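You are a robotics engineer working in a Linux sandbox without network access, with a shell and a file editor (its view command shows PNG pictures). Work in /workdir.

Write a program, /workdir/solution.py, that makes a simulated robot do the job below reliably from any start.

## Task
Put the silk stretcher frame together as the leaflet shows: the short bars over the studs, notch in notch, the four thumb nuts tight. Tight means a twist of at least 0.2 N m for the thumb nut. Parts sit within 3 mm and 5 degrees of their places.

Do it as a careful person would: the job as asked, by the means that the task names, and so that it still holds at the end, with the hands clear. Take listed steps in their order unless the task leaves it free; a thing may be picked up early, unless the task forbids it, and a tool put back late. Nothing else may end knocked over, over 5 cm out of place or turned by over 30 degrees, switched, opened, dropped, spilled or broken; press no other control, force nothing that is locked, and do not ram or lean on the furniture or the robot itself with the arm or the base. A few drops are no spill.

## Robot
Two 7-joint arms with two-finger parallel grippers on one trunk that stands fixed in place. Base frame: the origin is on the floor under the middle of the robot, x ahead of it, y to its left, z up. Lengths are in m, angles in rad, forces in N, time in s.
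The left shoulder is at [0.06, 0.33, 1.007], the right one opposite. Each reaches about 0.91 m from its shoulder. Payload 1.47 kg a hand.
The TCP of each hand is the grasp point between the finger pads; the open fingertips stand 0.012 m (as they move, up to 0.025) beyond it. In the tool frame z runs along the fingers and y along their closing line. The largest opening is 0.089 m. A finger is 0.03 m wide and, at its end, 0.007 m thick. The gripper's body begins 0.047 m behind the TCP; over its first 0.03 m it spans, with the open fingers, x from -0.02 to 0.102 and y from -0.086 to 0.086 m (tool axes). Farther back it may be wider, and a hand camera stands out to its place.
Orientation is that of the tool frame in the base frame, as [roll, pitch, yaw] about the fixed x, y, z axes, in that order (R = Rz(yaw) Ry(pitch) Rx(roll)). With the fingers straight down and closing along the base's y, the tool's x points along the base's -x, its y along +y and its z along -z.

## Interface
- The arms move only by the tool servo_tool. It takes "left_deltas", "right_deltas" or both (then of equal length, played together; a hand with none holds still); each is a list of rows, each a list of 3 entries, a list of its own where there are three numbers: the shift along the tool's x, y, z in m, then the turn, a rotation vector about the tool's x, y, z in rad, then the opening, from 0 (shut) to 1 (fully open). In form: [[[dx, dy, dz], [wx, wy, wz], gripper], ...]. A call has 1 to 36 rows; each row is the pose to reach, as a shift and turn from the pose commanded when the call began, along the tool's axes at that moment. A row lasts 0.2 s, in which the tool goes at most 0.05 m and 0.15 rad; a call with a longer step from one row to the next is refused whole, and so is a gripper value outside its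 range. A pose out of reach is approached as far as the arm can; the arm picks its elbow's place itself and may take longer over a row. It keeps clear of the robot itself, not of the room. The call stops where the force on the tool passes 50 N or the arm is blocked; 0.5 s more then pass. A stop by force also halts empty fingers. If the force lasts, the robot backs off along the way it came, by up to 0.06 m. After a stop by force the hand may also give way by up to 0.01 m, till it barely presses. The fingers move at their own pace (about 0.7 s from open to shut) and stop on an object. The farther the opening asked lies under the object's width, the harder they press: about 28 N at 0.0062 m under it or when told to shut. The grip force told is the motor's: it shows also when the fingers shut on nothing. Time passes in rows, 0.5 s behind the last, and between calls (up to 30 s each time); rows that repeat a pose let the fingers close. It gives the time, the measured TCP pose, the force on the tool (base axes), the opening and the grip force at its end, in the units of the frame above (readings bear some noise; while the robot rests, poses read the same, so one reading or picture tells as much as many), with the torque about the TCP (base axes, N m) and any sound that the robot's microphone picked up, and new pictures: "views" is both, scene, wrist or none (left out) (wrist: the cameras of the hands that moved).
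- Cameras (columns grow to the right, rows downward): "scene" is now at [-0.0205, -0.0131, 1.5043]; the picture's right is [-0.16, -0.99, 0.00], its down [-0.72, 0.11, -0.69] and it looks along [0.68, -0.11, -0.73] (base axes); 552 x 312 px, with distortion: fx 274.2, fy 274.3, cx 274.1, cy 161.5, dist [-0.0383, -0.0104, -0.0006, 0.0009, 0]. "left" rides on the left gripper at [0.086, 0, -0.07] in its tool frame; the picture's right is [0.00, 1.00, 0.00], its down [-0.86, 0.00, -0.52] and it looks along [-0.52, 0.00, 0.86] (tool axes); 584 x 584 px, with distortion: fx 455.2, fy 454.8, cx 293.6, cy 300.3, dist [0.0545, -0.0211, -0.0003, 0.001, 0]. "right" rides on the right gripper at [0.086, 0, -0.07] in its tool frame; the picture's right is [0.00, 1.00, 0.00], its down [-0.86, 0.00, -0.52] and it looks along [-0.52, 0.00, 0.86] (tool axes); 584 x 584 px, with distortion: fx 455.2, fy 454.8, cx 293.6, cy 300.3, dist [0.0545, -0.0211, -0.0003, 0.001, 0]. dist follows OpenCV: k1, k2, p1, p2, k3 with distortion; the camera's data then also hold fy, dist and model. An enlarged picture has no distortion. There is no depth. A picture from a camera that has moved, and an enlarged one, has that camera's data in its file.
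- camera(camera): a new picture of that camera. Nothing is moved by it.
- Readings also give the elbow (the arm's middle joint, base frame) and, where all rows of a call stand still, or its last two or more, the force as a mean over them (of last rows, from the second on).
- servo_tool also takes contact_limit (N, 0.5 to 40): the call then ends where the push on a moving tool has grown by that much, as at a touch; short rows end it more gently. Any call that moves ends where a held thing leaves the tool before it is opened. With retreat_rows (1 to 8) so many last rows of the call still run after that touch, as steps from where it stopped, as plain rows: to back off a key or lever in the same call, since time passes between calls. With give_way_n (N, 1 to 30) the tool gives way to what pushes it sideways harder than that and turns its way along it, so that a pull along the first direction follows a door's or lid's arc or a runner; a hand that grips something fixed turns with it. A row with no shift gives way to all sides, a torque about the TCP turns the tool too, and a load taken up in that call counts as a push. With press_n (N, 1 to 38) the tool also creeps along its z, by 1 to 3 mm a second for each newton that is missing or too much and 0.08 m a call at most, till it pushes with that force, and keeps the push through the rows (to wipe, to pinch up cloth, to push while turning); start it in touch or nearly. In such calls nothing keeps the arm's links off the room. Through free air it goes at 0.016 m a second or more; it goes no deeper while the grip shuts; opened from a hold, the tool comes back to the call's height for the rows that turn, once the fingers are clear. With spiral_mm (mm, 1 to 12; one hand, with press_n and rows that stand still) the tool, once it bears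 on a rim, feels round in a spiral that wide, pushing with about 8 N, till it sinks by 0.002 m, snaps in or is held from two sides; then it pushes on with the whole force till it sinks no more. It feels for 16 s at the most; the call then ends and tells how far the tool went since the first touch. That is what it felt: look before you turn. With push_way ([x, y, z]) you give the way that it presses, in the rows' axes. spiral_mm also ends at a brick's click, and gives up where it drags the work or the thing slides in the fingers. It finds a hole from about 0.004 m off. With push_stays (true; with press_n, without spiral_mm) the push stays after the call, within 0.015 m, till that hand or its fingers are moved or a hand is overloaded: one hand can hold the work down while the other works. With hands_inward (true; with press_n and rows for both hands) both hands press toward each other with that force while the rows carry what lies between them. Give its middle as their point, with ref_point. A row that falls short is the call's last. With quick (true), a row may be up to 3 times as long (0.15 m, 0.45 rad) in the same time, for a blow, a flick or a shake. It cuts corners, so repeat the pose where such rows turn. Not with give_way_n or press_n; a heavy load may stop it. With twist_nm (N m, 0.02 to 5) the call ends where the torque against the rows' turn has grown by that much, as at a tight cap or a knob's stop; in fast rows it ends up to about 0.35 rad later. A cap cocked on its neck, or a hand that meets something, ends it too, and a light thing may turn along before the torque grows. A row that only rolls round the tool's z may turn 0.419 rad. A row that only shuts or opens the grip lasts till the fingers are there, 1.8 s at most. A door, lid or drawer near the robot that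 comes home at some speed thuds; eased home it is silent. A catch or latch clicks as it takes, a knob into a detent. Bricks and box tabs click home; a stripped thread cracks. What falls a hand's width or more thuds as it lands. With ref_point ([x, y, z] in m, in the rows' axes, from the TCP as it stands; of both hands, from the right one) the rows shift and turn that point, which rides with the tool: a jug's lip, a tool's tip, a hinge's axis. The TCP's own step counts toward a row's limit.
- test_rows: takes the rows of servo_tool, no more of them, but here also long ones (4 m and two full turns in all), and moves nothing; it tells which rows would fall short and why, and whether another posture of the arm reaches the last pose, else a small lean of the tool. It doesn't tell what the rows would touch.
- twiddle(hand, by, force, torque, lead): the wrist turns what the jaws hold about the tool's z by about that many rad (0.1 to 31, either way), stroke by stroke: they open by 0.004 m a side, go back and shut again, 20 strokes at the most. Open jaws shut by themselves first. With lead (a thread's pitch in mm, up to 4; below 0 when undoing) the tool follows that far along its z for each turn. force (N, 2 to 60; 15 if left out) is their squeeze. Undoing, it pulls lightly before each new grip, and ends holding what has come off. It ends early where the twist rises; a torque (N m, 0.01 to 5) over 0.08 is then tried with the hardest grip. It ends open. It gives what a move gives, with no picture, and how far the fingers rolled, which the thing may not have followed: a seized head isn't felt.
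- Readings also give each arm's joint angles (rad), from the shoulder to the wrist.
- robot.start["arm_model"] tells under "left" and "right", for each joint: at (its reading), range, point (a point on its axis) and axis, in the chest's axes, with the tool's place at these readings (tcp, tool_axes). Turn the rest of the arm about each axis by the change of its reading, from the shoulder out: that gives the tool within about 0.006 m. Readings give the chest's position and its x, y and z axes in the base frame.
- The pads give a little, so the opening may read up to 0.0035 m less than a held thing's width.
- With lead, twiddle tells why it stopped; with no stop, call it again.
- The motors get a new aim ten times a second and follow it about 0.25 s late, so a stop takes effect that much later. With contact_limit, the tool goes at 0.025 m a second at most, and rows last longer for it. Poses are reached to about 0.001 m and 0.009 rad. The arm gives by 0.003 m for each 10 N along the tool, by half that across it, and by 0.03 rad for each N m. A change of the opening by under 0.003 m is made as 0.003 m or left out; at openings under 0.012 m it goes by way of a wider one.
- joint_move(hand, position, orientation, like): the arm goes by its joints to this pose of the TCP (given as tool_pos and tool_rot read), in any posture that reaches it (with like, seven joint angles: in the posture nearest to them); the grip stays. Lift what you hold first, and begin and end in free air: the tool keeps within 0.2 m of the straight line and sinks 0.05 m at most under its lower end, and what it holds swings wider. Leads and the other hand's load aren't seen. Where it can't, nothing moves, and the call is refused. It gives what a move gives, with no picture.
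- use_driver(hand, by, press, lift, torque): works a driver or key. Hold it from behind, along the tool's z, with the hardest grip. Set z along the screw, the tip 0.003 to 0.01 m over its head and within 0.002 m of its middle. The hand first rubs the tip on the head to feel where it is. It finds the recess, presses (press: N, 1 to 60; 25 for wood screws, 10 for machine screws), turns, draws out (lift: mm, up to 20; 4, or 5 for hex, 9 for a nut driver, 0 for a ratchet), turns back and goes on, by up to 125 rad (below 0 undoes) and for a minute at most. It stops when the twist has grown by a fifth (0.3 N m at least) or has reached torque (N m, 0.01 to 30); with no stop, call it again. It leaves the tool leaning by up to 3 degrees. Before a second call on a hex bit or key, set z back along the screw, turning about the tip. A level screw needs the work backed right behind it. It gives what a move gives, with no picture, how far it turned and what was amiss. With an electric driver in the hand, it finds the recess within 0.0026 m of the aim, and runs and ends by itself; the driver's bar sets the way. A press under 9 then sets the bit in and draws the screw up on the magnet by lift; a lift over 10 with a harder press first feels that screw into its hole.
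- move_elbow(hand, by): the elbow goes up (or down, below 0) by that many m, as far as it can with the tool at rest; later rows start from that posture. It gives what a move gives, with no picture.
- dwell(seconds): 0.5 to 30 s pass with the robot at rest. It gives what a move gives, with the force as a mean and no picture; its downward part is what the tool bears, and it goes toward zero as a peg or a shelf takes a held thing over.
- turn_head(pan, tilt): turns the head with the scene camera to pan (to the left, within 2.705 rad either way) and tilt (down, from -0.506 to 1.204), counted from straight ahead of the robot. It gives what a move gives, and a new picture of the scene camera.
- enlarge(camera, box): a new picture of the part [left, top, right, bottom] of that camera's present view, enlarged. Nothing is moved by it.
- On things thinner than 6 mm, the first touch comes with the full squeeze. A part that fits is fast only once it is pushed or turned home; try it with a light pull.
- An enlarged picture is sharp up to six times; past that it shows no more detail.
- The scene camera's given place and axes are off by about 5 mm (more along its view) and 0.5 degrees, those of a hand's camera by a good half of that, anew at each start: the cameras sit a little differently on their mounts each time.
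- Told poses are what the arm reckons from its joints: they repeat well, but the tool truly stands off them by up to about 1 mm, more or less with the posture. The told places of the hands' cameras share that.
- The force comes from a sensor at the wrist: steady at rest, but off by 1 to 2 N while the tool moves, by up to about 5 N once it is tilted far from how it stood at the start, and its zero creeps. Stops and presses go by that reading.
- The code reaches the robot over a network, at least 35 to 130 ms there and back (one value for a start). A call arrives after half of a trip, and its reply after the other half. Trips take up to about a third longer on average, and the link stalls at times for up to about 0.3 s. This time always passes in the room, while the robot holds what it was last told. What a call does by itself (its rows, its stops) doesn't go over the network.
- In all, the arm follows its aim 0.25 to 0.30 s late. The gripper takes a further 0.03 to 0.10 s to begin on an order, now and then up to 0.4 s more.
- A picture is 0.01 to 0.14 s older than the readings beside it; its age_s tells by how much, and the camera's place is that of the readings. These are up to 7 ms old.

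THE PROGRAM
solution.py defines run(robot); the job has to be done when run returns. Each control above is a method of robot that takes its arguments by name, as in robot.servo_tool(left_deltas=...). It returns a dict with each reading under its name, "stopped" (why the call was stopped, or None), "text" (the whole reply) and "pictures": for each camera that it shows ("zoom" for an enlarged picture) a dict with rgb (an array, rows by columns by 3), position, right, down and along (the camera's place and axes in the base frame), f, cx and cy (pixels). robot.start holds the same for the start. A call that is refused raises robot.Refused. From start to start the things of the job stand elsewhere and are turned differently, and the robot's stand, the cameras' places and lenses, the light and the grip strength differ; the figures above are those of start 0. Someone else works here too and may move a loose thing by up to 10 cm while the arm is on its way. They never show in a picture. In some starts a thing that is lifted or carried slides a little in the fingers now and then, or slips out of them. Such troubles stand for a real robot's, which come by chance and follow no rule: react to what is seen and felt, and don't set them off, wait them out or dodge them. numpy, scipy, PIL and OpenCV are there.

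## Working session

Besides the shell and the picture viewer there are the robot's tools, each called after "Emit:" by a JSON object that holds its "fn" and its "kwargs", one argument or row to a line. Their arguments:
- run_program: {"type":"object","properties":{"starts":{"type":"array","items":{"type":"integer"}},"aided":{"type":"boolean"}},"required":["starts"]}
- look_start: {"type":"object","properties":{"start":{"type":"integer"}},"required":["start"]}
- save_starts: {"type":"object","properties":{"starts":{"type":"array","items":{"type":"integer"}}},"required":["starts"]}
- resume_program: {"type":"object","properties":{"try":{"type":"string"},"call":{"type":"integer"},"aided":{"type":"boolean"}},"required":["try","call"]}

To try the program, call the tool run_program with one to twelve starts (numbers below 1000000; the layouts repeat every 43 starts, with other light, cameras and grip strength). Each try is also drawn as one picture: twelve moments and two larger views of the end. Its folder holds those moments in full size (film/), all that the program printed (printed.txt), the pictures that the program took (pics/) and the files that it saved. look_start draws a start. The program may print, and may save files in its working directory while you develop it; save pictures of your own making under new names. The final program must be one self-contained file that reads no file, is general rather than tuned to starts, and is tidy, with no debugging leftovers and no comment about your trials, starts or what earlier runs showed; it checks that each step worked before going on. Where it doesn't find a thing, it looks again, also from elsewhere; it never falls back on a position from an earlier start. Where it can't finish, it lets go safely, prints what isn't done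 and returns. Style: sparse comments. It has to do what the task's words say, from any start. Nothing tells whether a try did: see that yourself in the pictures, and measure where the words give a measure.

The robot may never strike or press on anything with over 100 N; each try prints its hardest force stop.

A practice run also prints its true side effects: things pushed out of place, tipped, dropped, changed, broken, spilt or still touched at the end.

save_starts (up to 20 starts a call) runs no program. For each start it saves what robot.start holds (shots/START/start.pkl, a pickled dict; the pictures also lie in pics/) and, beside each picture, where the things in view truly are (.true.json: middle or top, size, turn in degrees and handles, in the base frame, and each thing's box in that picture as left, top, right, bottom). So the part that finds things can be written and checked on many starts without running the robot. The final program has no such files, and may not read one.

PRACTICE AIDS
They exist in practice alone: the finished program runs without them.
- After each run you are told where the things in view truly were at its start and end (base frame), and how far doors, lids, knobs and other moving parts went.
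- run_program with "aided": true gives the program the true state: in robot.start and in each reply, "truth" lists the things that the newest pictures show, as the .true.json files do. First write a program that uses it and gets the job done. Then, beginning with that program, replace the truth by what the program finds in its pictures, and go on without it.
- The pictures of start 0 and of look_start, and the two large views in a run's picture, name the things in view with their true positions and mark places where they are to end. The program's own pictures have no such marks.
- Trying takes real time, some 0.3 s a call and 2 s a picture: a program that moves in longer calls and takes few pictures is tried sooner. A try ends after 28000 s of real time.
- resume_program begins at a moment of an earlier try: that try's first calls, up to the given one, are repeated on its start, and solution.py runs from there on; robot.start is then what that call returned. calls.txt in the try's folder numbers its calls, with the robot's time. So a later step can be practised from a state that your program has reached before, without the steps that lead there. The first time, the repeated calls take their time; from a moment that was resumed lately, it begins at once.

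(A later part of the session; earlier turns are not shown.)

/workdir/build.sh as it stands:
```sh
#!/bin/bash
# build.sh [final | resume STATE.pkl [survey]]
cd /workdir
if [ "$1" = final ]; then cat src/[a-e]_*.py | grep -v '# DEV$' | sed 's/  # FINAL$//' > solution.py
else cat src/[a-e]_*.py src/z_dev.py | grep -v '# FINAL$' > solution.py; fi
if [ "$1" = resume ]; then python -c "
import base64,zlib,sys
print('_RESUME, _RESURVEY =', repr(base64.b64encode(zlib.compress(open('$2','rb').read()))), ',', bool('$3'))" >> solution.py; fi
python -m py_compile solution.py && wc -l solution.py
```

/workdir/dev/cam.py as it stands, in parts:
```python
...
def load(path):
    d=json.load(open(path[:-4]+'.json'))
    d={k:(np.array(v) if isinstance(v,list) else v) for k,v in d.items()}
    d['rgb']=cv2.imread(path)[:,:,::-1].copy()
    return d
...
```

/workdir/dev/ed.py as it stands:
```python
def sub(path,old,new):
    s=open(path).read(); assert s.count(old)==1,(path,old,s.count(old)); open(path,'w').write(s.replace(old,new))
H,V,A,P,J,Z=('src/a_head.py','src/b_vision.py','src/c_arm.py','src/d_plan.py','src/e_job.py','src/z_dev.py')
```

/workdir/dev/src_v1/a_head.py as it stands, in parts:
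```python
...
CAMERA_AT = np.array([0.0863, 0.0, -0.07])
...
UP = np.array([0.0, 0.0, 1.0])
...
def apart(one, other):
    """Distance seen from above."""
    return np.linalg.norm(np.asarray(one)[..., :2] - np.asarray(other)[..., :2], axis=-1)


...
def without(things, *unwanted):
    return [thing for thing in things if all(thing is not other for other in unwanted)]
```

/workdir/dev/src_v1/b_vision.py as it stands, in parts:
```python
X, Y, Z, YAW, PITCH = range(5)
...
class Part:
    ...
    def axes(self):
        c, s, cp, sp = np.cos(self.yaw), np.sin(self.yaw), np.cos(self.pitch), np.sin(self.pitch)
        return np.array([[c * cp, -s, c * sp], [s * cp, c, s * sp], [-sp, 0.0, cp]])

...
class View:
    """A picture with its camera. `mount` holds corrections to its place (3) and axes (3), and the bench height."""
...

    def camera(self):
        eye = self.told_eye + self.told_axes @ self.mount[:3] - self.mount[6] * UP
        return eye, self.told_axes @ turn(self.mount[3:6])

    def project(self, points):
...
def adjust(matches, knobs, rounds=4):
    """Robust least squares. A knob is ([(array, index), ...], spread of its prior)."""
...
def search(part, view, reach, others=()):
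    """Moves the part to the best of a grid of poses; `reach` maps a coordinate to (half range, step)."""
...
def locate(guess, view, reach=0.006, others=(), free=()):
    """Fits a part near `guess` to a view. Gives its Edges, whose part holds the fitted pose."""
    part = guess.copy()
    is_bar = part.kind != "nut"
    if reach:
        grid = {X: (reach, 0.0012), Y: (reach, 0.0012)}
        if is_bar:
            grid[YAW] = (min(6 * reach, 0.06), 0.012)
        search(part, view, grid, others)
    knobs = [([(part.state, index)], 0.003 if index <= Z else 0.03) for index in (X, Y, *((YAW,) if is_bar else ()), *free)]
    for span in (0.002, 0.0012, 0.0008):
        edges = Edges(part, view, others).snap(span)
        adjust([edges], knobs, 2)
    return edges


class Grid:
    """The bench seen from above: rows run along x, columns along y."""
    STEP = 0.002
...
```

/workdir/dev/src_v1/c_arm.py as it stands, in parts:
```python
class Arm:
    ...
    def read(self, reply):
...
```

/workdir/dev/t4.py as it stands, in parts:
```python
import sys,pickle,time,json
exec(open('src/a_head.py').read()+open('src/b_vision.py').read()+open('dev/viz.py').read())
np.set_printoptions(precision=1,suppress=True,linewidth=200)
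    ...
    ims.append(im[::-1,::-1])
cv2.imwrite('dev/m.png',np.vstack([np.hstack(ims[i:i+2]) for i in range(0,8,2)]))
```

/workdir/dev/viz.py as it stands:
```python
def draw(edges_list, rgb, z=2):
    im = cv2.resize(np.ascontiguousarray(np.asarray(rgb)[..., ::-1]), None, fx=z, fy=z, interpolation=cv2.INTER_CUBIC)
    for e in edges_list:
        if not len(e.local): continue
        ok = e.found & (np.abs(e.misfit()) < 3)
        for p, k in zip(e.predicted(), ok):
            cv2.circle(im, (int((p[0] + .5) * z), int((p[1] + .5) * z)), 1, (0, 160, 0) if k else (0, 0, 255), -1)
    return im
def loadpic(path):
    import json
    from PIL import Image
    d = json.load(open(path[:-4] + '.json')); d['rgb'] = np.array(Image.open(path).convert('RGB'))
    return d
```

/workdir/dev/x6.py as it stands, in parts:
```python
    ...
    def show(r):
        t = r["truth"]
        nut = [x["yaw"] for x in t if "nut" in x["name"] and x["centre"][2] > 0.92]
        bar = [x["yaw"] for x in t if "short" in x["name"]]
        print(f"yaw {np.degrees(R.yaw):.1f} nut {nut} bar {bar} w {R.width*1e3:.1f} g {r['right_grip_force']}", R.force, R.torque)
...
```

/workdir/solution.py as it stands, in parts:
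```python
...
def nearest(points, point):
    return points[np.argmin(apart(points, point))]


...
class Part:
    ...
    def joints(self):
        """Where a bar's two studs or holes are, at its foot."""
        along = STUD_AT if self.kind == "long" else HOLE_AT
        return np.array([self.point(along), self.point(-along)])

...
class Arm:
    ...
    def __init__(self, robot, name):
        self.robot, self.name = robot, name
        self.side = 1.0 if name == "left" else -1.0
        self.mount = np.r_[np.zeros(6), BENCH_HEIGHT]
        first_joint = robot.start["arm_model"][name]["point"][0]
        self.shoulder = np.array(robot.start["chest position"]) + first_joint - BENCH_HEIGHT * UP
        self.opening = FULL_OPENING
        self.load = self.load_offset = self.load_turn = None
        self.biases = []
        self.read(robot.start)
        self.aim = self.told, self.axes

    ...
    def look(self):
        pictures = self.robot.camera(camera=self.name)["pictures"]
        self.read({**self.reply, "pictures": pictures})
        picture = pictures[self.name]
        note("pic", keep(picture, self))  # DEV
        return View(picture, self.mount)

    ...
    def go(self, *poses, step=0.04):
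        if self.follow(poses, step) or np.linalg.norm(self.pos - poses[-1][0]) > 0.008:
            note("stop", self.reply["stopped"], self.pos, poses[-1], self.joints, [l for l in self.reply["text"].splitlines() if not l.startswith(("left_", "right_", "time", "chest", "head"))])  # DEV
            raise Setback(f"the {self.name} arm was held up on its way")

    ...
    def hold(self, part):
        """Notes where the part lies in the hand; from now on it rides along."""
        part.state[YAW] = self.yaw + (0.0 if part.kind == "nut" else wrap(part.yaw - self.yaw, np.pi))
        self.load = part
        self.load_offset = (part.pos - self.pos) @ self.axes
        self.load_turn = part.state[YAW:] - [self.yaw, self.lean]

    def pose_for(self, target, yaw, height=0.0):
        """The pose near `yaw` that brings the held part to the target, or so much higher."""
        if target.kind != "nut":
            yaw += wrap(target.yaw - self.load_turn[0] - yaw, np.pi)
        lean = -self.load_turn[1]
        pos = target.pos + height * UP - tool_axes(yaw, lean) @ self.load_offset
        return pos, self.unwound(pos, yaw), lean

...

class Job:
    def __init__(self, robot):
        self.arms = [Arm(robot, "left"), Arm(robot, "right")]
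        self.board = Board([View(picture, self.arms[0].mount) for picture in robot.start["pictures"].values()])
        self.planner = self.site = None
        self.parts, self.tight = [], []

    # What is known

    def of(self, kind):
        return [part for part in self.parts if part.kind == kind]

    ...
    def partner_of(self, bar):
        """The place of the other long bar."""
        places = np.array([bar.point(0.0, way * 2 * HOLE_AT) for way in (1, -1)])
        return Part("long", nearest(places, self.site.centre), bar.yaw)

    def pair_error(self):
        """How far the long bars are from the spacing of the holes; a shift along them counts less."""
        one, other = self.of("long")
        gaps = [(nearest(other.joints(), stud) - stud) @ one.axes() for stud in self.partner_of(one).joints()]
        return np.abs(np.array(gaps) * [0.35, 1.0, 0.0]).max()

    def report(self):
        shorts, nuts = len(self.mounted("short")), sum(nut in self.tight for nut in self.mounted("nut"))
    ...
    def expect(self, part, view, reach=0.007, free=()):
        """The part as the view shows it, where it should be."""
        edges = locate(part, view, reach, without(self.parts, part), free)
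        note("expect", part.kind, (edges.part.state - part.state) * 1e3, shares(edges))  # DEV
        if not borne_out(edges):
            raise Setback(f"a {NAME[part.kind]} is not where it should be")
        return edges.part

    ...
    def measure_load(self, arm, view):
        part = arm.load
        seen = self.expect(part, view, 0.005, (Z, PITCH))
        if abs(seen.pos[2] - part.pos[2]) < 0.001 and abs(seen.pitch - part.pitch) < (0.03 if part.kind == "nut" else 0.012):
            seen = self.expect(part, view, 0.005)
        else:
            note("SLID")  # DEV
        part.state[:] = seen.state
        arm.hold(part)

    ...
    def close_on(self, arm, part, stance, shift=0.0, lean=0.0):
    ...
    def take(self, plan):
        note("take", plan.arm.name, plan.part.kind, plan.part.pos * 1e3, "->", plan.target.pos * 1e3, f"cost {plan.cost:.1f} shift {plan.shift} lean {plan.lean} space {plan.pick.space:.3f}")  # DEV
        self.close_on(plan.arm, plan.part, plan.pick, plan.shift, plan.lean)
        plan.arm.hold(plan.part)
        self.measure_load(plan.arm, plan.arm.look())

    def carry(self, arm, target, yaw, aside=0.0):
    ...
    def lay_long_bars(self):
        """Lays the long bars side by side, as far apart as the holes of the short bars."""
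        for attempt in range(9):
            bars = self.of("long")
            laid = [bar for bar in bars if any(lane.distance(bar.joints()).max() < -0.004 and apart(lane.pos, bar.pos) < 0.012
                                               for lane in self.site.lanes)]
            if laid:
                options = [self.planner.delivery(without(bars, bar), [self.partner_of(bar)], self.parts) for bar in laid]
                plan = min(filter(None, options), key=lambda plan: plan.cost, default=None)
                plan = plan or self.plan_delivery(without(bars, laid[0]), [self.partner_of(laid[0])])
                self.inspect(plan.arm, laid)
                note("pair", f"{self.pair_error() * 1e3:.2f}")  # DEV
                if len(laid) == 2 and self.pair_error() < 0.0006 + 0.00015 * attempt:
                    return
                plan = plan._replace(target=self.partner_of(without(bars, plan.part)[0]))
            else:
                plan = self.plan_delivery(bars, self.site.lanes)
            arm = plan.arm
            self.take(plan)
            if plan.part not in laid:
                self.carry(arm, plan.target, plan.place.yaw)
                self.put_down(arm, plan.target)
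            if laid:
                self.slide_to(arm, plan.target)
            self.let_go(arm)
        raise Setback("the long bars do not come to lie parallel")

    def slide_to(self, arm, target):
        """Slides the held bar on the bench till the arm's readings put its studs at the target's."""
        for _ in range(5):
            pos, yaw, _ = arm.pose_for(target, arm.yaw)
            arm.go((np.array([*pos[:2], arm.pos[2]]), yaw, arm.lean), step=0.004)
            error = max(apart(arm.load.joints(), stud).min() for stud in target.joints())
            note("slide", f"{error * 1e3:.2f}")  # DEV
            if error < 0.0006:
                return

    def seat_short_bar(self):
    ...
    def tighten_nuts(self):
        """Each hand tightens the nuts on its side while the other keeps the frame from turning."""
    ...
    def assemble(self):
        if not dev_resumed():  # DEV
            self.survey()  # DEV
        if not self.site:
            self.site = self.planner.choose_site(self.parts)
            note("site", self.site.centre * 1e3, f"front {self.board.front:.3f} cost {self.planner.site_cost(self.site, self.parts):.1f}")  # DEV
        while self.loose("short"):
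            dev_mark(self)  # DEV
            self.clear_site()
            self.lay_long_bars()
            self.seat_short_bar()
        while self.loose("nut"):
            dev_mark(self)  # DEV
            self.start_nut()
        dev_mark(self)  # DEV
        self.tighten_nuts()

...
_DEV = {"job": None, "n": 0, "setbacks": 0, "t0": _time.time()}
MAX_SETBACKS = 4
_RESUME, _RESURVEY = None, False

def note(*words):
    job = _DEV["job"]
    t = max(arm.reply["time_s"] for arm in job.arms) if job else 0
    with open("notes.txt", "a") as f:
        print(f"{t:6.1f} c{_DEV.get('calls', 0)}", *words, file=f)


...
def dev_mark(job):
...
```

```bash
cd /workdir; awk '$1>234 && $1<372' runs/019_start0/notes.txt | grep -v mark | cut -c1-160
```

```text
 234.2 c130 pic v037
 234.2 c130 expect short [-0.    0.35  0.47 -1.07  1.88] 1.00/1.00/-/-/-/-
 234.2 c130 take right nut [ 576.   -462.02    0.  ] -> [457.38 -82.11  23.5 ] cost 0.0 shift 0 lean 0.0 space 0.149
 241.6 c134 pic v038
 241.6 c134 expect nut [ 0.66 -0.76  0.    0.    0.  ] 1.00/1.00
 246.7 c137 closed right nut w 26.0 28.4 [0.61 0.7  0.39] [ 0.42  0.32 -0.75  1.84  0.25  1.08 -0.16]
 246.7 c138 pic v039
 246.7 c138 expect nut [ -1.57   1.63  -1.7    0.   -19.22] 0.94/1.00
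 246.7 c138 SLID
 253.9 c141 pic v040
 253.9 c141 expect nut [ 0.3   0.35 -0.15  0.   10.38] 0.87/1.00
 253.9 c141 expect nut [0.3  0.36 0.   0.   0.  ] 0.87/1.00
 253.9 c141 expect long [-0.27 -0.23  0.   -5.54  0.  ] 1.00/1.00/-/1.00/-/0.95
 258.5 c144 feel nut [0. 0.] [-0.51 -0.44  1.77] [0.4, -0.7, -0.3]
 263.5 c148 pic v041
 263.5 c148 expect nut [-0.33  0.52  0.    0.    0.  ] 1.00/1.00
 263.5 c148 take right nut [ 458.38 -314.54    0.  ] -> [586.42 -81.31  23.5 ] cost 0.0 shift 0 lean 0.0 space 0.111
 266.6 c150 pic v042
 266.6 c150 expect nut [-1.47 -0.25  0.    0.    0.  ] 1.00/1.00
 271.8 c153 closed right nut w 25.2 27.7 [-0.28  0.5  -0.3 ] [ 0.74 -0.25 -0.67  2.36 -0.18  0.99  0.18]
 271.8 c154 pic v043
 271.8 c154 expect nut [ -2.25   0.55  -1.7    0.   -23.01] 0.83/1.00
 271.8 c154 SLID
 278.5 c157 pic v044
 278.5 c157 expect nut [-0.1   0.33  0.37  0.   16.74] 0.86/1.00
 278.5 c157 expect nut [ 0.11 -0.23  0.    0.    0.  ] 0.86/1.00
 278.5 c157 expect long [ 0.33 -0.32  0.   -6.3   0.  ] 1.00/1.00/1.00/-/0.95/-
 283.0 c160 feel nut [0. 0.] [0.12 0.49 2.96] [0.6, -0.4, 0.1]
 284.0 c162 pic v045
 284.0 c162 expect nut [-0.16  0.45  0.23  0.   13.91] 0.85/1.00
 284.0 c162 expect nut [-0.01  0.05  0.    0.    0.  ] 0.89/1.00
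 287.2 c164 feel nut [1.3 0. ] [ 0.79 -1.01  1.57] [0.2, -0.8, -0.2]
 292.2 c168 pic v046
 292.2 c168 expect nut [-0.55  2.19  0.    0.    0.  ] 1.00/1.00
 292.2 c168 take left nut [ 474.64 -162.64    0.  ] -> [583.27 148.35  23.5 ] cost 0.3 shift 0 lean 0.0 space 0.019
 292.2 c168 twisted right [ 0.59 -0.08  0.09] [ 1.18  0.6  -1.04  1.46  0.54  1.39  1.18]
 298.3 c170 untwisted right [ 0.43 -0.52  0.22] [-0.56 -0.19  0.07  1.81  0.02  1.53  1.67]
 304.8 c173 pic v047
 304.8 c173 expect nut [-0.22  0.1   0.    0.    0.  ] 1.00/1.00
 310.0 c176 closed left nut w 24.8 27.7 [ 1.08  0.1  -0.52] [ 0.59  0.68  0.43  1.24 -0.28  1.28  0.23]
 310.0 c177 pic v048
 310.0 c177 expect nut [ -0.19   1.63  -0.66   0.   -34.32] 0.85/1.00
 310.0 c177 SLID
 316.2 c180 pic v049
 316.2 c180 expect nut [0.3  0.43 0.31 0.   5.85] 0.85/1.00
 316.2 c180 expect nut [0.15 0.09 0.   0.   0.  ] 0.88/1.00
 316.2 c180 expect long [ 1.17  2.51  0.   -1.33  0.  ] 1.00/-/-/1.00/-/0.79
 321.1 c183 feel nut [0. 0.] [ 0.15 -0.71  2.1 ] [-0.1, -0.6, 0.1]
 322.1 c185 pic v050
 322.1 c185 expect nut [0.13 0.44 0.46 0.   6.6 ] 0.85/1.00
 322.1 c185 expect nut [-0.08 -0.04  0.    0.    0.  ] 0.88/1.00
 325.0 c187 feel nut [1.3 0. ] [ 1.17 -0.06  2.9 ] [0.0, -0.2, 0.0]
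 326.1 c189 pic v051
 326.1 c189 expect nut [0.19 0.62 0.5  0.   7.62] 0.85/1.00
 326.1 c189 expect nut [-0.03  0.09  0.    0.    0.  ] 0.88/1.00
 329.1 c191 feel nut [0.65 1.13] [0.99 1.25 3.5 ] [0.5, -0.2, 0.4]
 330.1 c193 pic v052
 330.1 c193 expect nut [0.34 0.54 0.55 0.   7.2 ] 0.85/1.00
 330.1 c193 expect nut [ 0.09 -0.03  0.    0.    0.  ] 0.88/1.00
 333.2 c195 feel nut [-0.65  1.13] [-0.88  1.31  3.49] [-0.1, 0.1, 0.3]
 334.2 c197 pic v053
 334.2 c197 expect nut [0.22 0.6  0.63 0.   7.9 ] 0.87/1.00
 334.2 c197 expect nut [-0.06 -0.04  0.    0.    0.  ] 0.87/1.00
 337.4 c199 feel nut [-1.3  0. ] [-1.63 -0.05  0.67] [0.3, 0.2, -1.8]
 342.4 c203 pic v054
 342.4 c203 expect nut [1.48 1.83 0.   0.   0.  ] 0.67/1.00
 342.4 c203 take right nut [ 414.46 -169.02    0.  ] -> [454.31 149.83  23.5 ] cost 0.0 shift 0 lean 0.0 space 0.038
 351.7 c206 pic v055
 351.7 c206 expect nut [-1.1  -0.63  0.    0.    0.  ] 1.00/1.00
 356.8 c209 closed right nut w 26.4 27.7 [ 1.19 -0.44 -0.39] [ 0.25 -0.23  0.17  2.39  0.04  0.98 -0.13]
 356.8 c210 pic v056
 356.8 c210 expect nut [ -0.24  -1.07  -0.58   0.   -20.89] 0.96/1.00
 356.8 c210 expect nut [ 0.54 -0.64  0.    0.    0.  ] 0.96/1.00
 363.1 c213 pic v057
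 363.1 c213 expect nut [  1.13  -0.47  -0.71   0.   -17.84] 1.00/1.00
 363.1 c213 expect nut [0.44 0.22 0.   0.   0.  ] 0.98/1.00
 363.1 c213 expect long [-1.65 -2.07  0.   -8.69  0.  ] 1.00/1.00/1.00/-/0.74/-
 367.7 c216 feel nut [0. 0.] [0.35 0.61 0.2 ] [0.3, -0.2, 0.6]
```

```bash
cd /workdir; cat > dev/show.py <<'EOF'
"""show.py run out n [n...]: draws the fits of the recorded parts in these pictures"""
import sys,pickle,glob
exec(open('src/a_head.py').read()+open('src/b_vision.py').read()+open('dev/viz.py').read())
np.set_printoptions(precision=2,suppress=True,linewidth=200)
def loadv(run,n):
    d=pickle.load(open(f'runs/{run}/v{n:03d}.pkl','rb')); d['rgb']=cv2.imread(f'runs/{run}/v{n:03d}.png')[...,::-1]
    return d,View(d,d['mount']),[Part(k,s[:3],*s[3:]) for k,s in d['parts']]
if __name__=='__main__':
    run=sys.argv[1]; ims=[]
    for n in map(int,sys.argv[2:]):
        d,v,parts=loadv(run,n)
        fits=[locate(p,v,0.005,without(parts,p)) for p in parts]
        im=draw(fits,d['rgb'],2 if len(sys.argv)==3 else 1.2 if len(sys.argv)<=6 else 1)
        cv2.putText(im,str(n),(4,16),0,0.5,(0,0,255),1); ims.append(im)
    cols=1 if len(ims)==1 else 2 if len(ims)<=4 else 3
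    while len(ims)%cols: ims.append(ims[0]*0)
    cv2.imwrite('dev/m.png',np.vstack([np.hstack(ims[i:i+cols]) for i in range(0,len(ims),cols)]))
EOF
python dev/show.py 019_start0 39 44 48 49
```

```text
(no output)
```

View /workdir/dev/m.png

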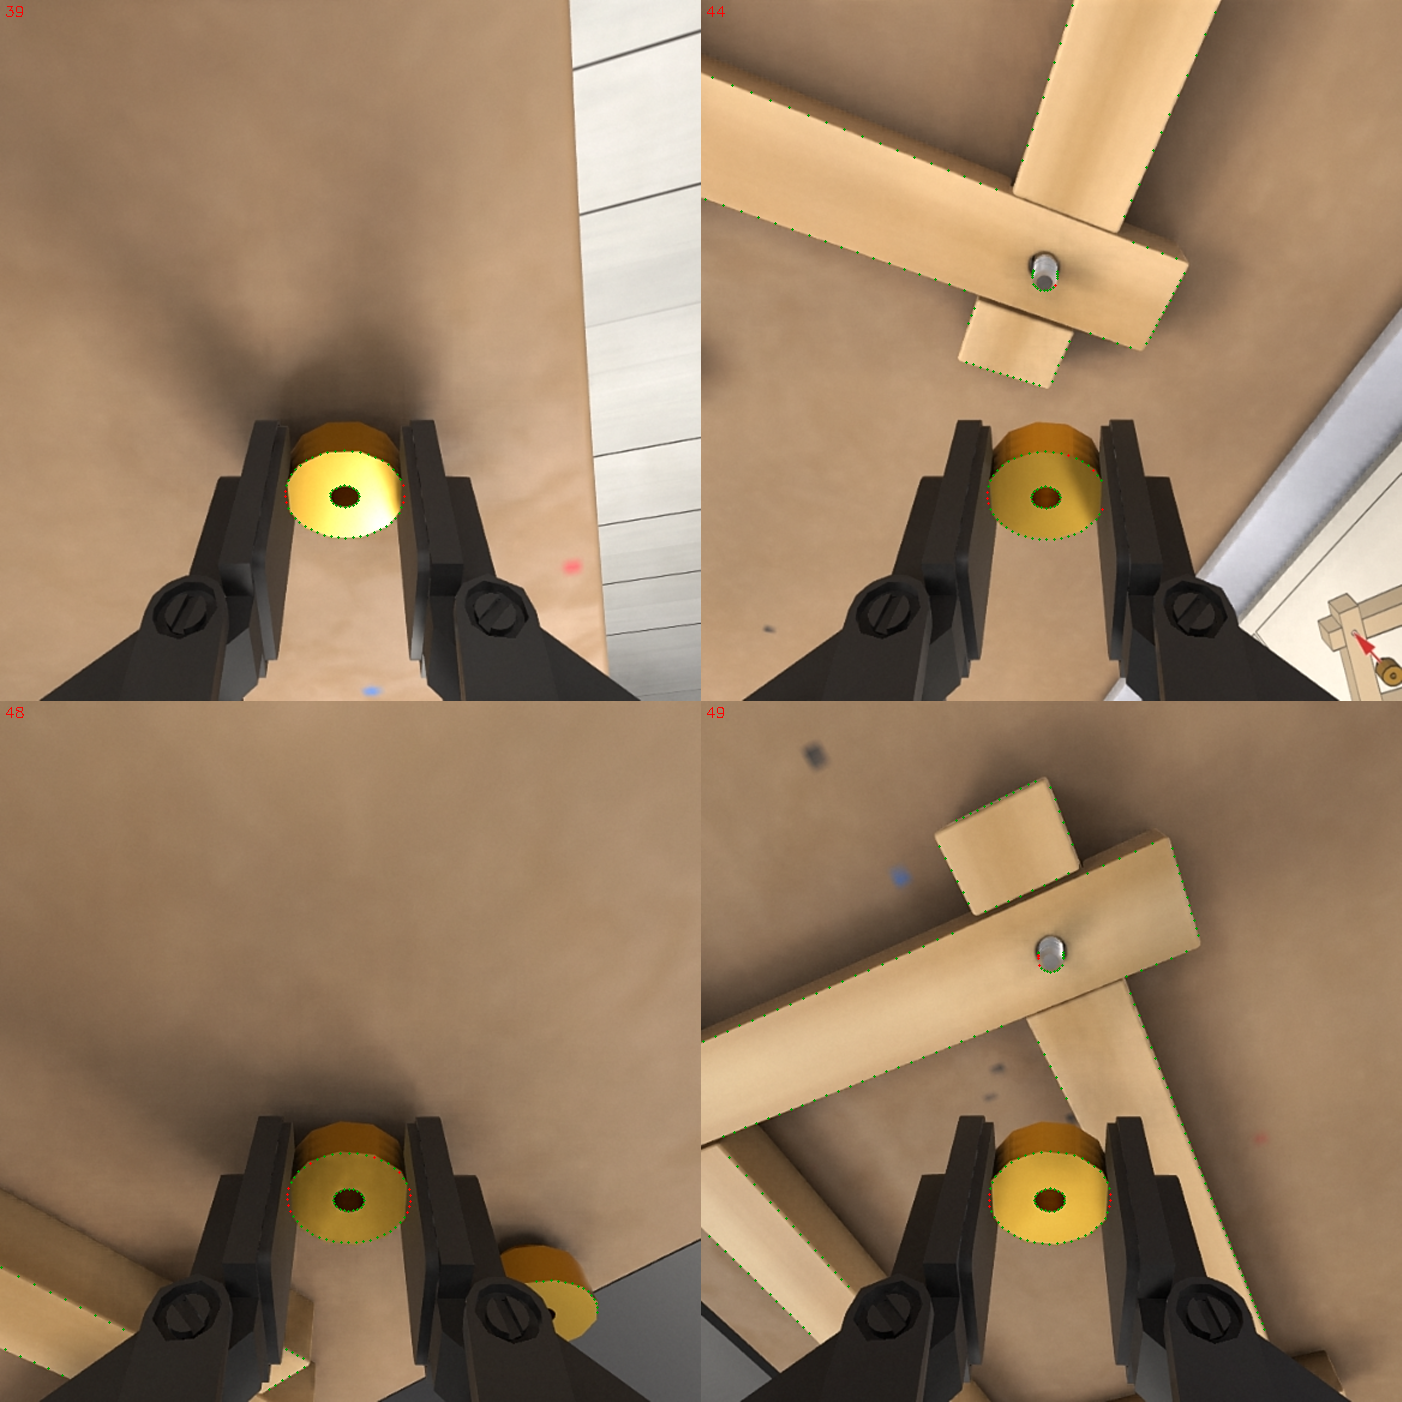

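```bash
cd /workdir; python - <<'EOF'
exec(open('dev/ed.py').read())
sub(V,'''    def camera(self):
''','''    def hide(self, corners):
        """Leaves out what lies behind the convex hull of these points."""
        cv2.fillConvexPoly(self.clear, cv2.convexHull(np.round(self.project(corners)).astype(np.int32)), 0.0)

    def camera(self):
''')
sub(V,'''        adjust([edges], knobs, 2)
    return edges
''','''        adjust([edges], knobs, 2)
    if is_bar and edges.found[edges.group >= 2].sum() < 6:
        along = part.axes()[:, 0]
        part.state[:3] -= (part.pos - guess.pos) @ along * along
    return edges
''')
EOF
cat > dev/t6.py <<'EOF'
exec(open('dev/show.py').read().split("if __name__")[0])
import re
for run in ('015_start5','019_start5','019_start0'):
    lines=open(f'runs/{run}/notes.txt').read().splitlines()
    for i,l in enumerate(lines):
        if 'closed' in l and ' nut ' in l:
            w=float(re.search(r'w (\S+)',l)[1])/1e3
            ns=[int(x.split('v')[-1]) for x in lines[i:i+8] if ' pic ' in x][:2]
            out=[]
            for n in ns:
                d,v,parts=loadv(run,n)
                A=v.told_axes; s,c=0.5177,0.8556
                R=A@np.array([[0,1,0],[-c,0,-s],[-s,0,c]])
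                tcp=v.told_eye-R@CAMERA_AT-d['mount'][6]*UP
                if n==ns[0]:
                    nut=min((p for p in parts if p.kind=='nut'),key=lambda p:apart(p.pos,tcp)); nut.state[Z]=0; nut.state[PITCH]=0
                    nut=locate(nut,v,0.004).part; off=(nut.pos-tcp)@R
                nut=Part('nut',tcp+R@off,d['yaw'])
                for mask in (0,1):
                    if mask:
                        for way in (1,-1):
                            v.hide(tcp+np.array(list(itertools.product((-0.015,0.015),(way*(w/2-0.0012),way*(w/2+0.007)),(-0.01,0.025))))@R.T)
                    e=locate(nut,v,0.004,(),(Z,PITCH))
                    out.append(np.r_[(e.part.pos-nut.pos)@R,e.part.pitch]*1e3)
            print(run,ns,w,'off',off*1e3,'|',out[0],out[2],'| masked',out[1],out[3])
EOF
python dev/t6.py
```

```text
015_start5 [33, 34] 0.0268 off [ 0.    0.06 30.16] | [ 0.1   0.01 -0.21 -8.04] [-0.02  0.08 -0.04 -4.61] | masked [ 0.16  0.   -0.25 -6.33] [ 0.28  0.07 -0.27  0.18]
015_start5 [37, 38] 0.0268 off [ 0.67  0.12 30.65] | [ -0.04   0.01  -0.15 -13.1 ] [-0.13 -0.02  0.03 -7.9 ] | masked [ 0.68  0.05 -0.71 -3.63] [ 0.68 -0.   -0.6   2.83]
015_start5 [41, 42] 0.0268 off [-0.56  0.15 31.48] | [ -0.27   0.     0.12 -11.15] [ 0.13 -0.   -0.28 -8.46] | masked [ 0.62 -0.02 -0.58  1.13] [ 0.41 -0.01 -0.48 -4.08]
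015_start5 [45, 46] 0.0268 off [-0.76  0.16 30.43] | [ 0.3  -0.01 -0.33 -3.13] [-7.84 -2.57  7.93 62.01] | masked [ 1.46 -0.04 -1.26 10.94] [-5.24 -1.38  5.23 99.51]
015_start5 [51, 52] 0.0268 off [-0.29  0.18 30.96] | [ 0.09 -0.   -0.21 -8.94] [ -4.3   -1.24   3.5  107.38] | masked [ 1.11 -0.03 -1.02  4.01] [ -5.81  -0.83   5.2  163.38]
015_start5 [57, 58] 0.0268 off [-0.43  0.1  30.59] | [ 0.01 -0.   -0.14 -9.12] [  0.41   3.2   -1.29 185.74] | masked [ 1.06 -0.03 -0.97  4.01] [-8.61 -0.66  7.87 91.46]
015_start5 [63, 64] 0.0268 off [-1.44  0.25 30.12] | [-0.19  0.    0.06 -8.76] [ 0.52 -3.46  0.57 25.54] | masked [ 0.98 -0.02 -0.86  5.6 ] [ 0.96 -3.48  0.15 23.14]Traceback (most recent call last):
  File "/workdir/dev/t6.py", line 25, in <module>
    print(run,ns,w,'off',off*1e3,'|',out[0],out[2],'| masked',out[1],out[3])
                                            ~~~^^^
IndexError: list index out of range
```

```bash
cd /workdir; python - <<'EOF'
exec(open('dev/ed.py').read())
sub(V,'''    def hide(self, corners):
        """Leaves out what lies behind the convex hull of these points."""
        cv2.fillConvexPoly(self.clear, cv2.convexHull(np.round(self.project(corners)).astype(np.int32)), 0.0)

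''','')
sub(J,'''        part = arm.load
        seen = self.expect(part, view, 0.005, (Z, PITCH))
        if abs''','''        """Follows any slide of the held part since it was taken."""
        part = arm.load
        seen = self.expect(part, view, 0.005, (Z, PITCH))
        seen.state[:3] -= arm.axes @ arm.fit_error[:3]
        seen.state[PITCH] -= arm.fit_error[3]
        if abs''')
sub(J,'''        self.close_on(plan.arm, plan.part, plan.pick, plan.shift, plan.lean)
        plan.arm.hold(plan.part)
        self.measure_load(plan.arm, plan.arm.look())
''','''        arm, part = plan.arm, plan.part
        self.close_on(arm, part, plan.pick, plan.shift, plan.lean)
        arm.hold(part)
        view = arm.look()
        part.state[:] = self.expect(part, view, 0.004).state
        arm.hold(part)
        # The part still lies on the bench, so any height or tilt that a free fit finds is the fit's own error.
        error = locate(part, view, 0.0, (), (Z, PITCH)).part.state - part.state
        arm.fit_error = np.r_[error[:3] @ arm.axes, error[PITCH]]
''')
sub(A,'self.load = self.load_offset = self.load_turn = None','self.load = self.load_offset = self.load_turn = self.fit_error = None')
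sub(J,'''        for _ in range(5):
            pos, yaw, _ = arm.pose_for(target, arm.yaw)
            arm.go((np.array([*pos[:2], arm.pos[2]]), yaw, arm.lean), step=0.004)
            error = max(apart(arm.load.joints(), stud).min() for stud in target.joints())
            note("slide", f"{error * 1e3:.2f}")  # DEV
            if error < 0.0006:
                return
''','''        for _ in range(3):
            pos, yaw, _ = arm.pose_for(target, arm.yaw)
            arm.go((np.array([*pos[:2], arm.pos[2]]), yaw, arm.lean), step=0.004)
            note("slide", f"{misplacement(arm.load, target) * 1e3:.2f}")  # DEV
            if misplacement(arm.load, target) < 0.0006:
                return
''')
sub(J,'''    def pair_error(self):
        """How far the long bars are from the spacing of the holes; a shift along them counts less."""
        one, other = self.of("long")
        gaps = [(nearest(other.joints(), stud) - stud) @ one.axes() for stud in self.partner_of(one).joints()]
        return np.abs(np.array(gaps) * [0.35, 1.0, 0.0]).max()

''','')
sub(J,'''class Job:''','''def misplacement(bar, target):
    """How far a long bar's studs are from the target's; a shift along the bar counts less."""
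    gaps = [(nearest(bar.joints(), stud) - stud) @ target.axes() for stud in target.joints()]
    return np.abs(np.array(gaps) * [0.35, 1.0, 0.0]).max()


class Job:''')
sub(J,'''                note("pair", f"{self.pair_error() * 1e3:.2f}")  # DEV
                if len(laid) == 2 and self.pair_error() < 0.0006 + 0.00015 * attempt:
                    return
                plan = plan._replace(target=self.partner_of(without(bars, plan.part)[0]))
''','''                plan = plan._replace(target=self.partner_of(without(bars, plan.part)[0]))
                note("pair", f"{misplacement(plan.part, plan.target) * 1e3:.2f}")  # DEV
                if len(laid) == 2 and misplacement(plan.part, plan.target) < 0.0009 + 0.0001 * attempt:
                    return
''')
sub(J,'''        dev_mark(self)  # DEV
        self.tighten_nuts()''','''        dev_mark(self)  # DEV
        if SKIP_TIGHTEN: return  # DEV
        self.tighten_nuts()''')
sub(Z,'MAX_SETBACKS = 4','MAX_SETBACKS = 4\nSKIP_TIGHTEN = False')
EOF
cat >> build.sh <<'EOF'
if [ "$1" = short ]; then echo "SKIP_TIGHTEN = True" >> solution.py; fi
EOF
cat > dev/sum.sh <<'EOF'
#!/bin/bash
# short digest of the runs NNN
for d in /workdir/runs/$1_*; do echo "== $(basename $d)"; grep -E "SETBACK|SLID|SOUND|STOPPED|stop |refused|survey ([^4]|4.{0,120}$)" $d/notes.txt | cut -c1-${2:-220}
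echo "  takes $(grep -c ' take ' $d/notes.txt) feels: $(grep ' feel ' $d/notes.txt | sed -E 's/.*feel (.)[a-z]* \[[^]]*\] \[ *[^ ]+ +[^ ]+ +([^] ]+) *\].*/\1\2/' | tr '\n' ' ') pairs: $(grep ' pair ' $d/notes.txt | awk '{print $4}' | tr '\n' ' ') untw $(grep -c untwisted $d/notes.txt)"
grep ' twists ' $d/notes.txt | sed -E 's/.*(.{18})\] (w.*)/ \1 \2;/' | tr -d '\n'; echo; done
EOF
chmod +x dev/sum.sh; dev/sum.sh 019; ./build.sh short
```

```text
== 019_start0
 246.7 c138 SLID
 271.8 c154 SLID
 310.0 c177 SLID
  takes 10 feels: s-0.11 s0.1 n1.77 n2.96 n1.57 n2.1 n2.9 n3.5 n3.49 n0.67 n0.2  pairs: 58.38 1.00 0.38 0.28  untw 2
   0.03  0.24  0.35 w 25.2;   0.26  0.22  0.32 w 24.8; .21 0.23 0.24 0.35 w 26.0;  twists [0.3  0.33 w 25.2;
== 019_start5
  takes 9 feels: s-0.01 s0.29 n0.61 n0.2 n0.18 n0.31  pairs: 22.38 0.81 0.69 0.53  untw 2
   0.27  0.26  0.32 w 25.2;   0.29  0.3   0.34 w 25.2;   0.16  0.3   0.36 w 25.2;   0.19  0.21  0.31 w 25.2;
1401 solution.py
```

Emit:
{"fn": "run_program", "kwargs": {
  "starts": [31,34,10,27,33,2]
}}

```text
start 31: the program crashed; ended at 478 s after 256 calls; force stops 0; side effects: none; picture: runs/020_start31/film.png
truly, at the start (base frame, m): long frame bar middle [0.639, -0.083, 0.914], turned -90.0 degrees; long frame bar middle [0.578, -0.021, 0.914], turned -92.0 degrees; short frame bar middle [0.508, -0.091, 0.909], turned -81.0 degrees; short frame bar middle [0.54, -0.283, 0.909], turned 9.0 degrees; thumb nut middle [0.474, 0.137, 0.907], turned -111.0 degrees; thumb nut middle [0.509, -0.361, 0.907], turned -37.0 degrees; thumb nut middle [0.622, 0.163, 0.907], turned 119.0 degrees; thumb nut middle [0.653, -0.347, 0.907], turned -14.0 degrees
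truly, at the end (base frame, m): long frame bar middle [0.584, -0.047, 0.914], turned -90.0 degrees; long frame bar middle [0.454, -0.048, 0.914], turned -90.0 degrees; short frame bar middle [0.519, 0.068, 0.909], turned 0.0 degrees; short frame bar middle [0.519, -0.163, 0.909], turned 0.0 degrees; thumb nut middle [0.444, -0.048, 0.925], turned -43.0 degrees; thumb nut middle [0.584, 0.068, 0.931], turned 67.0 degrees; thumb nut middle [0.454, 0.067, 0.931], turned 27.0 degrees; frame leaflet middle [0.799, -0.15, 1.02], turned -90.0 degrees
Setback: a short bar is not where it should be.
Setback: the long bar slipped out of the fingers.
Setback: the long bar slipped out of the fingers.
Setback: the thumb nut slipped out of the fingers.
Setback: the thumb nut slipped out of the fingers.
too many setbacks

start 34: the program ran to its end; ended at 398 s after 220 calls; force stops 0; side effects: none; picture: runs/020_start34/film.png
truly, at the start (base frame, m): long frame bar middle [0.467, -0.217, 0.914], turned -86.0 degrees; long frame bar middle [0.569, -0.137, 0.914], turned -90.0 degrees; short frame bar middle [0.631, -0.089, 0.909], turned -93.0 degrees; short frame bar middle [0.547, -0.461, 0.909], turned -5.0 degrees; thumb nut middle [0.52, 0.073, 0.907], turned -110.0 degrees; thumb nut middle [0.765, -0.53, 0.907], turned 58.0 degrees; thumb nut middle [0.618, 0.136, 0.907], turned -74.0 degrees; thumb nut middle [0.646, -0.328, 0.907], turned -128.0 degrees
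truly, at the end (base frame, m): long frame bar middle [0.454, -0.121, 0.914], turned -91.0 degrees; long frame bar middle [0.585, -0.119, 0.914], turned -91.0 degrees; short frame bar middle [0.521, -0.005, 0.909], turned 1.0 degrees; short frame bar middle [0.518, -0.235, 0.909], turned 1.0 degrees; thumb nut middle [0.583, -0.234, 0.931], turned 128.0 degrees; thumb nut middle [0.456, -0.006, 0.931], turned 22.0 degrees; thumb nut middle [0.586, -0.004, 0.931], turned -142.0 degrees; thumb nut middle [0.453, -0.236, 0.931], turned -50.0 degrees
Setback: the fingers met something beside a short bar.
The frame is together and its four thumb nuts are tight.

start 10: the program ran to its end; ended at 443 s after 246 calls; force stops 0; side effects: none; picture: runs/020_start10/film.png
truly, at the start (base frame, m): long frame bar middle [0.522, -0.13, 0.914], turned -94.0 degrees; long frame bar middle [0.411, -0.148, 0.914], turned -88.0 degrees; short frame bar middle [0.448, 0.076, 0.909], turned -8.0 degrees; short frame bar middle [0.436, -0.345, 0.909], turned 8.0 degrees; thumb nut middle [0.455, 0.139, 0.907], turned 101.0 degrees; thumb nut middle [0.462, -0.038, 0.907], turned -75.0 degrees; thumb nut middle [0.342, 0.175, 0.907], turned 131.0 degrees; thumb nut middle [0.632, -0.41, 0.907], turned 180.0 degrees; frame leaflet middle [0.699, -0.2, 1.02], turned -90.0 degrees
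truly, at the end (base frame, m): long frame bar middle [0.357, -0.122, 0.914], turned -90.0 degrees; long frame bar middle [0.488, -0.12, 0.914], turned -90.0 degrees; short frame bar middle [0.422, -0.006, 0.909], turned 1.0 degrees; short frame bar middle [0.423, -0.236, 0.909], turned 0.0 degrees; thumb nut middle [0.487, -0.005, 0.931], turned -12.0 degrees; thumb nut middle [0.357, -0.007, 0.931], turned -158.0 degrees; thumb nut middle [0.488, -0.235, 0.931], turned -5.0 degrees; thumb nut middle [0.357, -0.237, 0.931], turned -123.0 degrees
Setback: the thumb nut slipped out of the fingers.
Setback: the thumb nut slipped out of the fingers.
Setback: the thumb nut slipped out of the fingers.
The frame is together and its four thumb nuts are tight.

start 27: the program ran to its end; ended at 306 s after 183 calls; force stops 0; side effects: none; picture: runs/020_start27/film.png
truly, at the start (base frame, m): long frame bar middle [0.696, -0.132, 0.914], turned 94.0 degrees; long frame bar middle [0.54, -0.154, 0.914], turned 106.0 degrees; short frame bar middle [0.502, 0.107, 0.909], turned 120.0 degrees; short frame bar middle [0.59, -0.335, 0.909], turned 0.0 degrees; thumb nut middle [0.64, 0.234, 0.907], turned 131.0 degrees; thumb nut middle [0.491, -0.416, 0.907], turned 14.0 degrees; thumb nut middle [0.685, 0.087, 0.907], turned 55.0 degrees; thumb nut middle [0.683, -0.38, 0.907], turned 101.0 degrees
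truly, at the end (base frame, m): long frame bar middle [0.495, -0.089, 0.914], turned 89.0 degrees; long frame bar middle [0.625, -0.09, 0.914], turned 89.0 degrees; short frame bar middle [0.561, 0.026, 0.909], turned 179.0 degrees; short frame bar middle [0.559, -0.204, 0.909], turned -1.0 degrees; thumb nut middle [0.626, 0.025, 0.931], turned 16.0 degrees; thumb nut middle [0.493, -0.204, 0.931], turned -49.0 degrees; thumb nut middle [0.496, 0.026, 0.931], turned 69.0 degrees; thumb nut middle [0.624, -0.205, 0.931], turned 57.0 degrees
The frame is together and its four thumb nuts are tight.

start 33: the program crashed; ended at 559 s after 289 calls; force stops 0; side effects: none; picture: runs/020_start33/film.png
truly, at the start (base frame, m): long frame bar middle [0.67, -0.197, 0.914], turned -88.0 degrees; long frame bar middle [0.607, -0.181, 0.914], turned 88.0 degrees; short frame bar middle [0.544, 0.162, 0.909], turned -91.0 degrees; short frame bar middle [0.506, -0.276, 0.909], turned -121.0 degrees; thumb nut middle [0.545, -0.007, 0.907], turned 86.0 degrees; thumb nut middle [0.566, -0.409, 0.907], turned 0.0 degrees; thumb nut middle [0.549, -0.133, 0.907], turned 157.0 degrees; thumb nut middle [0.692, -0.433, 0.907], turned -152.0 degrees
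truly, at the end (base frame, m): 
Setback: the long bar slipped out of the fingers.
Setback: the thumb nut slipped out of the fingers.
Setback: not all parts are to be seen.
Setback: not all parts are to be seen.
Setback: not all parts are to be seen.
too many setbacks

start 2: the program ran to its end; ended at 489 s after 306 calls; force stops 0; side effects: none; picture: runs/020_start2/film.png
truly, at the start (base frame, m): long frame bar middle [0.537, -0.117, 0.914], turned -83.0 degrees; long frame bar middle [0.45, -0.162, 0.914], turned -93.0 degrees; short frame bar middle [0.459, 0.075, 0.909], turned 6.0 degrees; short frame bar middle [0.335, -0.187, 0.909], turned -93.0 degrees; thumb nut middle [0.348, 0.236, 0.907], turned 67.0 degrees; thumb nut middle [0.575, -0.369, 0.907], turned -174.0 degrees; thumb nut middle [0.339, 0.139, 0.907], turned -6.0 degrees; thumb nut middle [0.39, -0.174, 0.907], turned -81.0 degrees; frame leaflet middle [0.699, -0.2, 1.02], turned -90.0 degrees
truly, at the end (base frame, m): long frame bar middle [0.486, -0.121, 0.914], turned -91.0 degrees; long frame bar middle [0.356, -0.121, 0.914], turned -91.0 degrees; short frame bar middle [0.423, -0.006, 0.909], turned 0.0 degrees; short frame bar middle [0.419, -0.236, 0.909], turned -180.0 degrees; thumb nut middle [0.488, -0.006, 0.931], turned -42.0 degrees; thumb nut middle [0.358, -0.006, 0.931], turned -77.0 degrees; thumb nut middle [0.355, -0.236, 0.931], turned -126.0 degrees; thumb nut middle [0.484, -0.236, 0.931], turned 175.0 degrees
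Setback: the short bar does not go over its stud.
The frame is together and its four thumb nuts are tight.
```

```bash
cd /workdir; dev/sum.sh 020
```

```text
== 020_start10
 197.6 c115 STOPPED stopped in row 5 (right hand): the held thing left the tool; the commanded pose is now the measured one
 198.9 c115 SETBACK the thumb nut slipped out of the fingers
 240.9 c135 STOPPED stopped in row 5 (right hand): the held thing left the tool; the commanded pose is now the measured one
 242.5 c135 SETBACK the thumb nut slipped out of the fingers
 343.5 c197 STOPPED stopped in row 5 (left hand): the held thing left the tool; the commanded pose is now the measured one
 345.2 c197 SETBACK the thumb nut slipped out of the fingers
  takes 12 feels: s-0.32 s-0.09 n2.7 n0.2 n0.91 n0.08 n0.6  pairs: 78.50 0.89 0.68  untw 2

== 020_start2
 196.6 c116 SLID
 205.6 c124 SLID
 248.2 c164 SLID
 251.2 c166 SETBACK the short bar does not go over its stud
  takes 13 feels: s14.91 s14.78 s14.58 s14.82 s14.53 s14.62 s14.51 s18.91 s18.31 s19.01 s17.51 s14.1 s16.6 s19.08 s0. s-0.01 n0.5 n2.19 n0.29 n0.61 n0.72  pairs: 66.46 1.28 0.81 0.37 0.36  untw 2

== 020_start27
  83.9 c44 SLID
  takes 9 feels: s-0.01 s0.22 n0.4 n0.29 n0.62 n0.49  pairs: 209.61 0.81 0.87  untw 2

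== 020_start31
  79.7 c37 SETBACK a short bar is not where it should be
 178.5 c90 STOPPED stopped in row 5 (right hand): the held thing left the tool; the commanded pose is now the measured one
 180.1 c90 SETBACK the long bar slipped out of the fingers
 229.1 c115 STOPPED stopped in row 5 (right hand): the held thing left the tool; the commanded pose is now the measured one
 230.5 c115 SETBACK the long bar slipped out of the fingers
 375.4 c202 STOPPED stopped in row 14 (right hand): the held thing left the tool; the commanded pose is now the measured one
 378.7 c202 SETBACK the thumb nut slipped out of the fingers
 475.1 c256 STOPPED stopped in row 13 (left hand): the held thing left the tool; the commanded pose is now the measured one
 478.2 c256 SETBACK the thumb nut slipped out of the fingers
  takes 13 feels: s0.01 s0.11 n0.6 n0.01 n0.72  pairs: 54.07 54.38 11.75 0.42 0.47  untw 3

== 020_start33
 161.6 c87 STOPPED stopped in row 5 (right hand): the held thing left the tool; the commanded pose is now the measured one
 163.3 c87 SETBACK the long bar slipped out of the fingers
 293.8 c162 SLID
 334.4 c191 STOPPED stopped in row 6 (right hand): the held thing left the tool; the commanded pose is now the measured one
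 336.1 c191 SETBACK the thumb nut slipped out of the fingers
 405.4 c224 survey 10 n[ 634 -113   24 5003] s[ 570 -114    0 3149] n[ 474 -196    0 3406] s[ 567  115    0 3156] n[ 693 -432    0  -67] l[ 632    0    0 4713] l[ 505    0    0 4717]
 405.4 c224 SETBACK not all parts are to be seen
 481.3 c257 survey 10 n[ 634 -113   24 5003] s[ 569 -114    0 3149] n[ 473 -196    0 3406] n[ 692 -432    0  -67] l[ 632    0    0 4713] l[ 504    0    0 4717] s[567 115   0  14]
 481.3 c257 SETBACK not all parts are to be seen
 558.4 c289 survey 10 n[ 633 -114   24 5003] s[ 570 -115    0 3148] n[ 473 -196    0 3406] n[ 693 -433    0  -67] l[ 632    0    0 4713] l[ 503   -2    0 4719] s[568 115   0  15]
 558.4 c289 SETBACK not all parts are to be seen
  takes 10 feels: s-0.11 s3.61 s-0.25 n0.2  pairs: 63.26 0.88 0.68  untw 6

== 020_start34
 185.9 c102 SETBACK the fingers met something beside a short bar
 361.3 c198 SLID
  takes 11 feels: s0.21 s-0.07 n1.11 n1.92 n0.69 n0.5  pairs: 33.85 1.04 0.43 0.40  untw 2
```

```bash
cd /workdir; awk '$1>280 && $1<410' runs/020_start33/notes.txt | cut -c1-200; ls runs/020_start33/film
```

```text
 282.7 c154 closed right short w 28.1 28.0 [-0.18 -0.14 -0.04] [ 0.52 -0.02 -0.4   2.18 -0.01  0.98 -0.91]
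 282.7 c155 pic v044
 282.7 c155 expect short [-0.24 -0.25  0.    0.93  0.  ] 1.00/0.85/-/-/1.00/0.95
 287.4 c158 pic v045
 287.4 c158 expect short [-0.04 -0.09 -0.55  1.18  1.17] 0.85/0.94/-/-/1.00/0.90
 287.4 c158 expect short [ 0.17 -0.09  0.    0.86  0.  ] 0.82/0.94/-/-/0.44/0.90
 287.4 c158 expect long [0.02 0.56 0.   0.35 0.  ] 1.00/1.00/1.00/-/-/-
 292.6 c160 feel short [0. 0.] [0.35 0.35 3.61] [-0.4, -0.2, -0.1]
 293.8 c162 pic v046
 293.8 c162 expect short [-0.18  0.08 -3.98  1.17  5.65] 1.00/1.00/-/-/0.90/1.00
 293.8 c162 SLID
 298.6 c164 feel short [1.3 0. ] [ 1.41  0.01 -0.25] [-1.6, -0.4, 4.7]
 301.6 c167 pic v047
 301.6 c167 expect short [-0.    0.03  0.33 -0.1   5.82] 1.00/1.00/-/-/-/-
 301.6 c167 mark
 301.6 c167 take right nut [ 548.66 -345.32    0.  ] -> [ 633.94 -115.06   23.5 ] cost 0.0 shift 0 lean 0.0 space 0.027
 304.4 c169 pic v048
 304.4 c169 expect nut [-0.61  0.37  0.    0.    0.  ] 1.00/1.00
 309.4 c172 closed right nut w 26.8 27.8 [-0.02  0.12 -0.22] [ 0.47  0.11 -0.52  2.03  0.07  1.01 -0.08]
 309.4 c173 pic v049
 309.4 c173 expect nut [-0.5  0.2  0.   0.   0. ] 1.00/1.00
 315.5 c176 pic v050
 315.5 c176 expect nut [ 0.15 -0.59  0.07  0.   -3.91] 0.85/1.00
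 315.5 c176 expect nut [ 0.16 -0.61  0.    0.    0.  ] 0.85/1.00
 315.5 c176 expect long [0.09 0.02 0.   1.13 0.  ] 1.00/1.00/1.00/-/0.89/-
 320.1 c179 feel nut [0. 0.] [-0.01 -0.    0.2 ] [0.2, -0.2, 0.1]
 324.9 c183 pic v051
 324.9 c183 expect nut [-0.55  1.58  0.    0.    0.  ] 1.00/1.00
 324.9 c183 mark
 324.9 c183 take right nut [ 567.14 -409.62    0.  ] -> [503.87 114.6   23.5 ] cost 0.0 shift 0 lean 0.0 space 0.099
 327.9 c185 pic v052
 327.9 c185 expect nut [-0.76  0.44  0.    0.    0.  ] 1.00/1.00
 332.6 c188 closed right nut w 25.2 28.3 [ 0.65 -0.25  0.08] [ 0.62  0.25 -0.84  1.93  0.22  1.05 -0.05]
 332.6 c189 pic v053
 332.6 c189 expect nut [-0.54  0.26  0.    0.    0.  ] 0.79/1.00
 334.4 c191 STOPPED stopped in row 6 (right hand): the held thing left the tool; the commanded pose is now the measured one
 336.1 c191 SETBACK the thumb nut slipped out of the fingers
 339.1 c194 mark
 345.7 c197 pic v054
 348.1 c199 pic v055
 360.8 c203 pic v056
 363.1 c205 pic v057
 367.2 c207 pic v058
 369.6 c209 pic v059
 381.1 c213 pic v060
 381.1 c213 twisted left [0.56 0.44 0.22] [ 0.59  0.21 -0.94  1.43  0.17  1.59  2.48]
 385.0 c215 untwisted left [0.48 0.52 0.22] [-0.32 -0.05 -0.1   1.65 -0.01  1.54  1.75]
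 391.6 c218 pic v061
 393.9 c220 pic v062
 405.4 c224 pic v063
 405.4 c224 survey 10 n[ 634 -113   24 5003] s[ 570 -114    0 3149] n[ 474 -196    0 3406] s[ 567  115    0 3156] n[ 693 -432    0  -67] l[ 632    0    0 4713] l[ 505    0    0 4717]
 405.4 c224 SETBACK not all parts are to be seen
00_0s.png
01_24s.png
02_54s.png
03_78s.png
04_104s.png
05_133s.png
06_181s.png
07_231s.png
08_287s.png
09_361s.png
10_450s.png
11_559s.png
```

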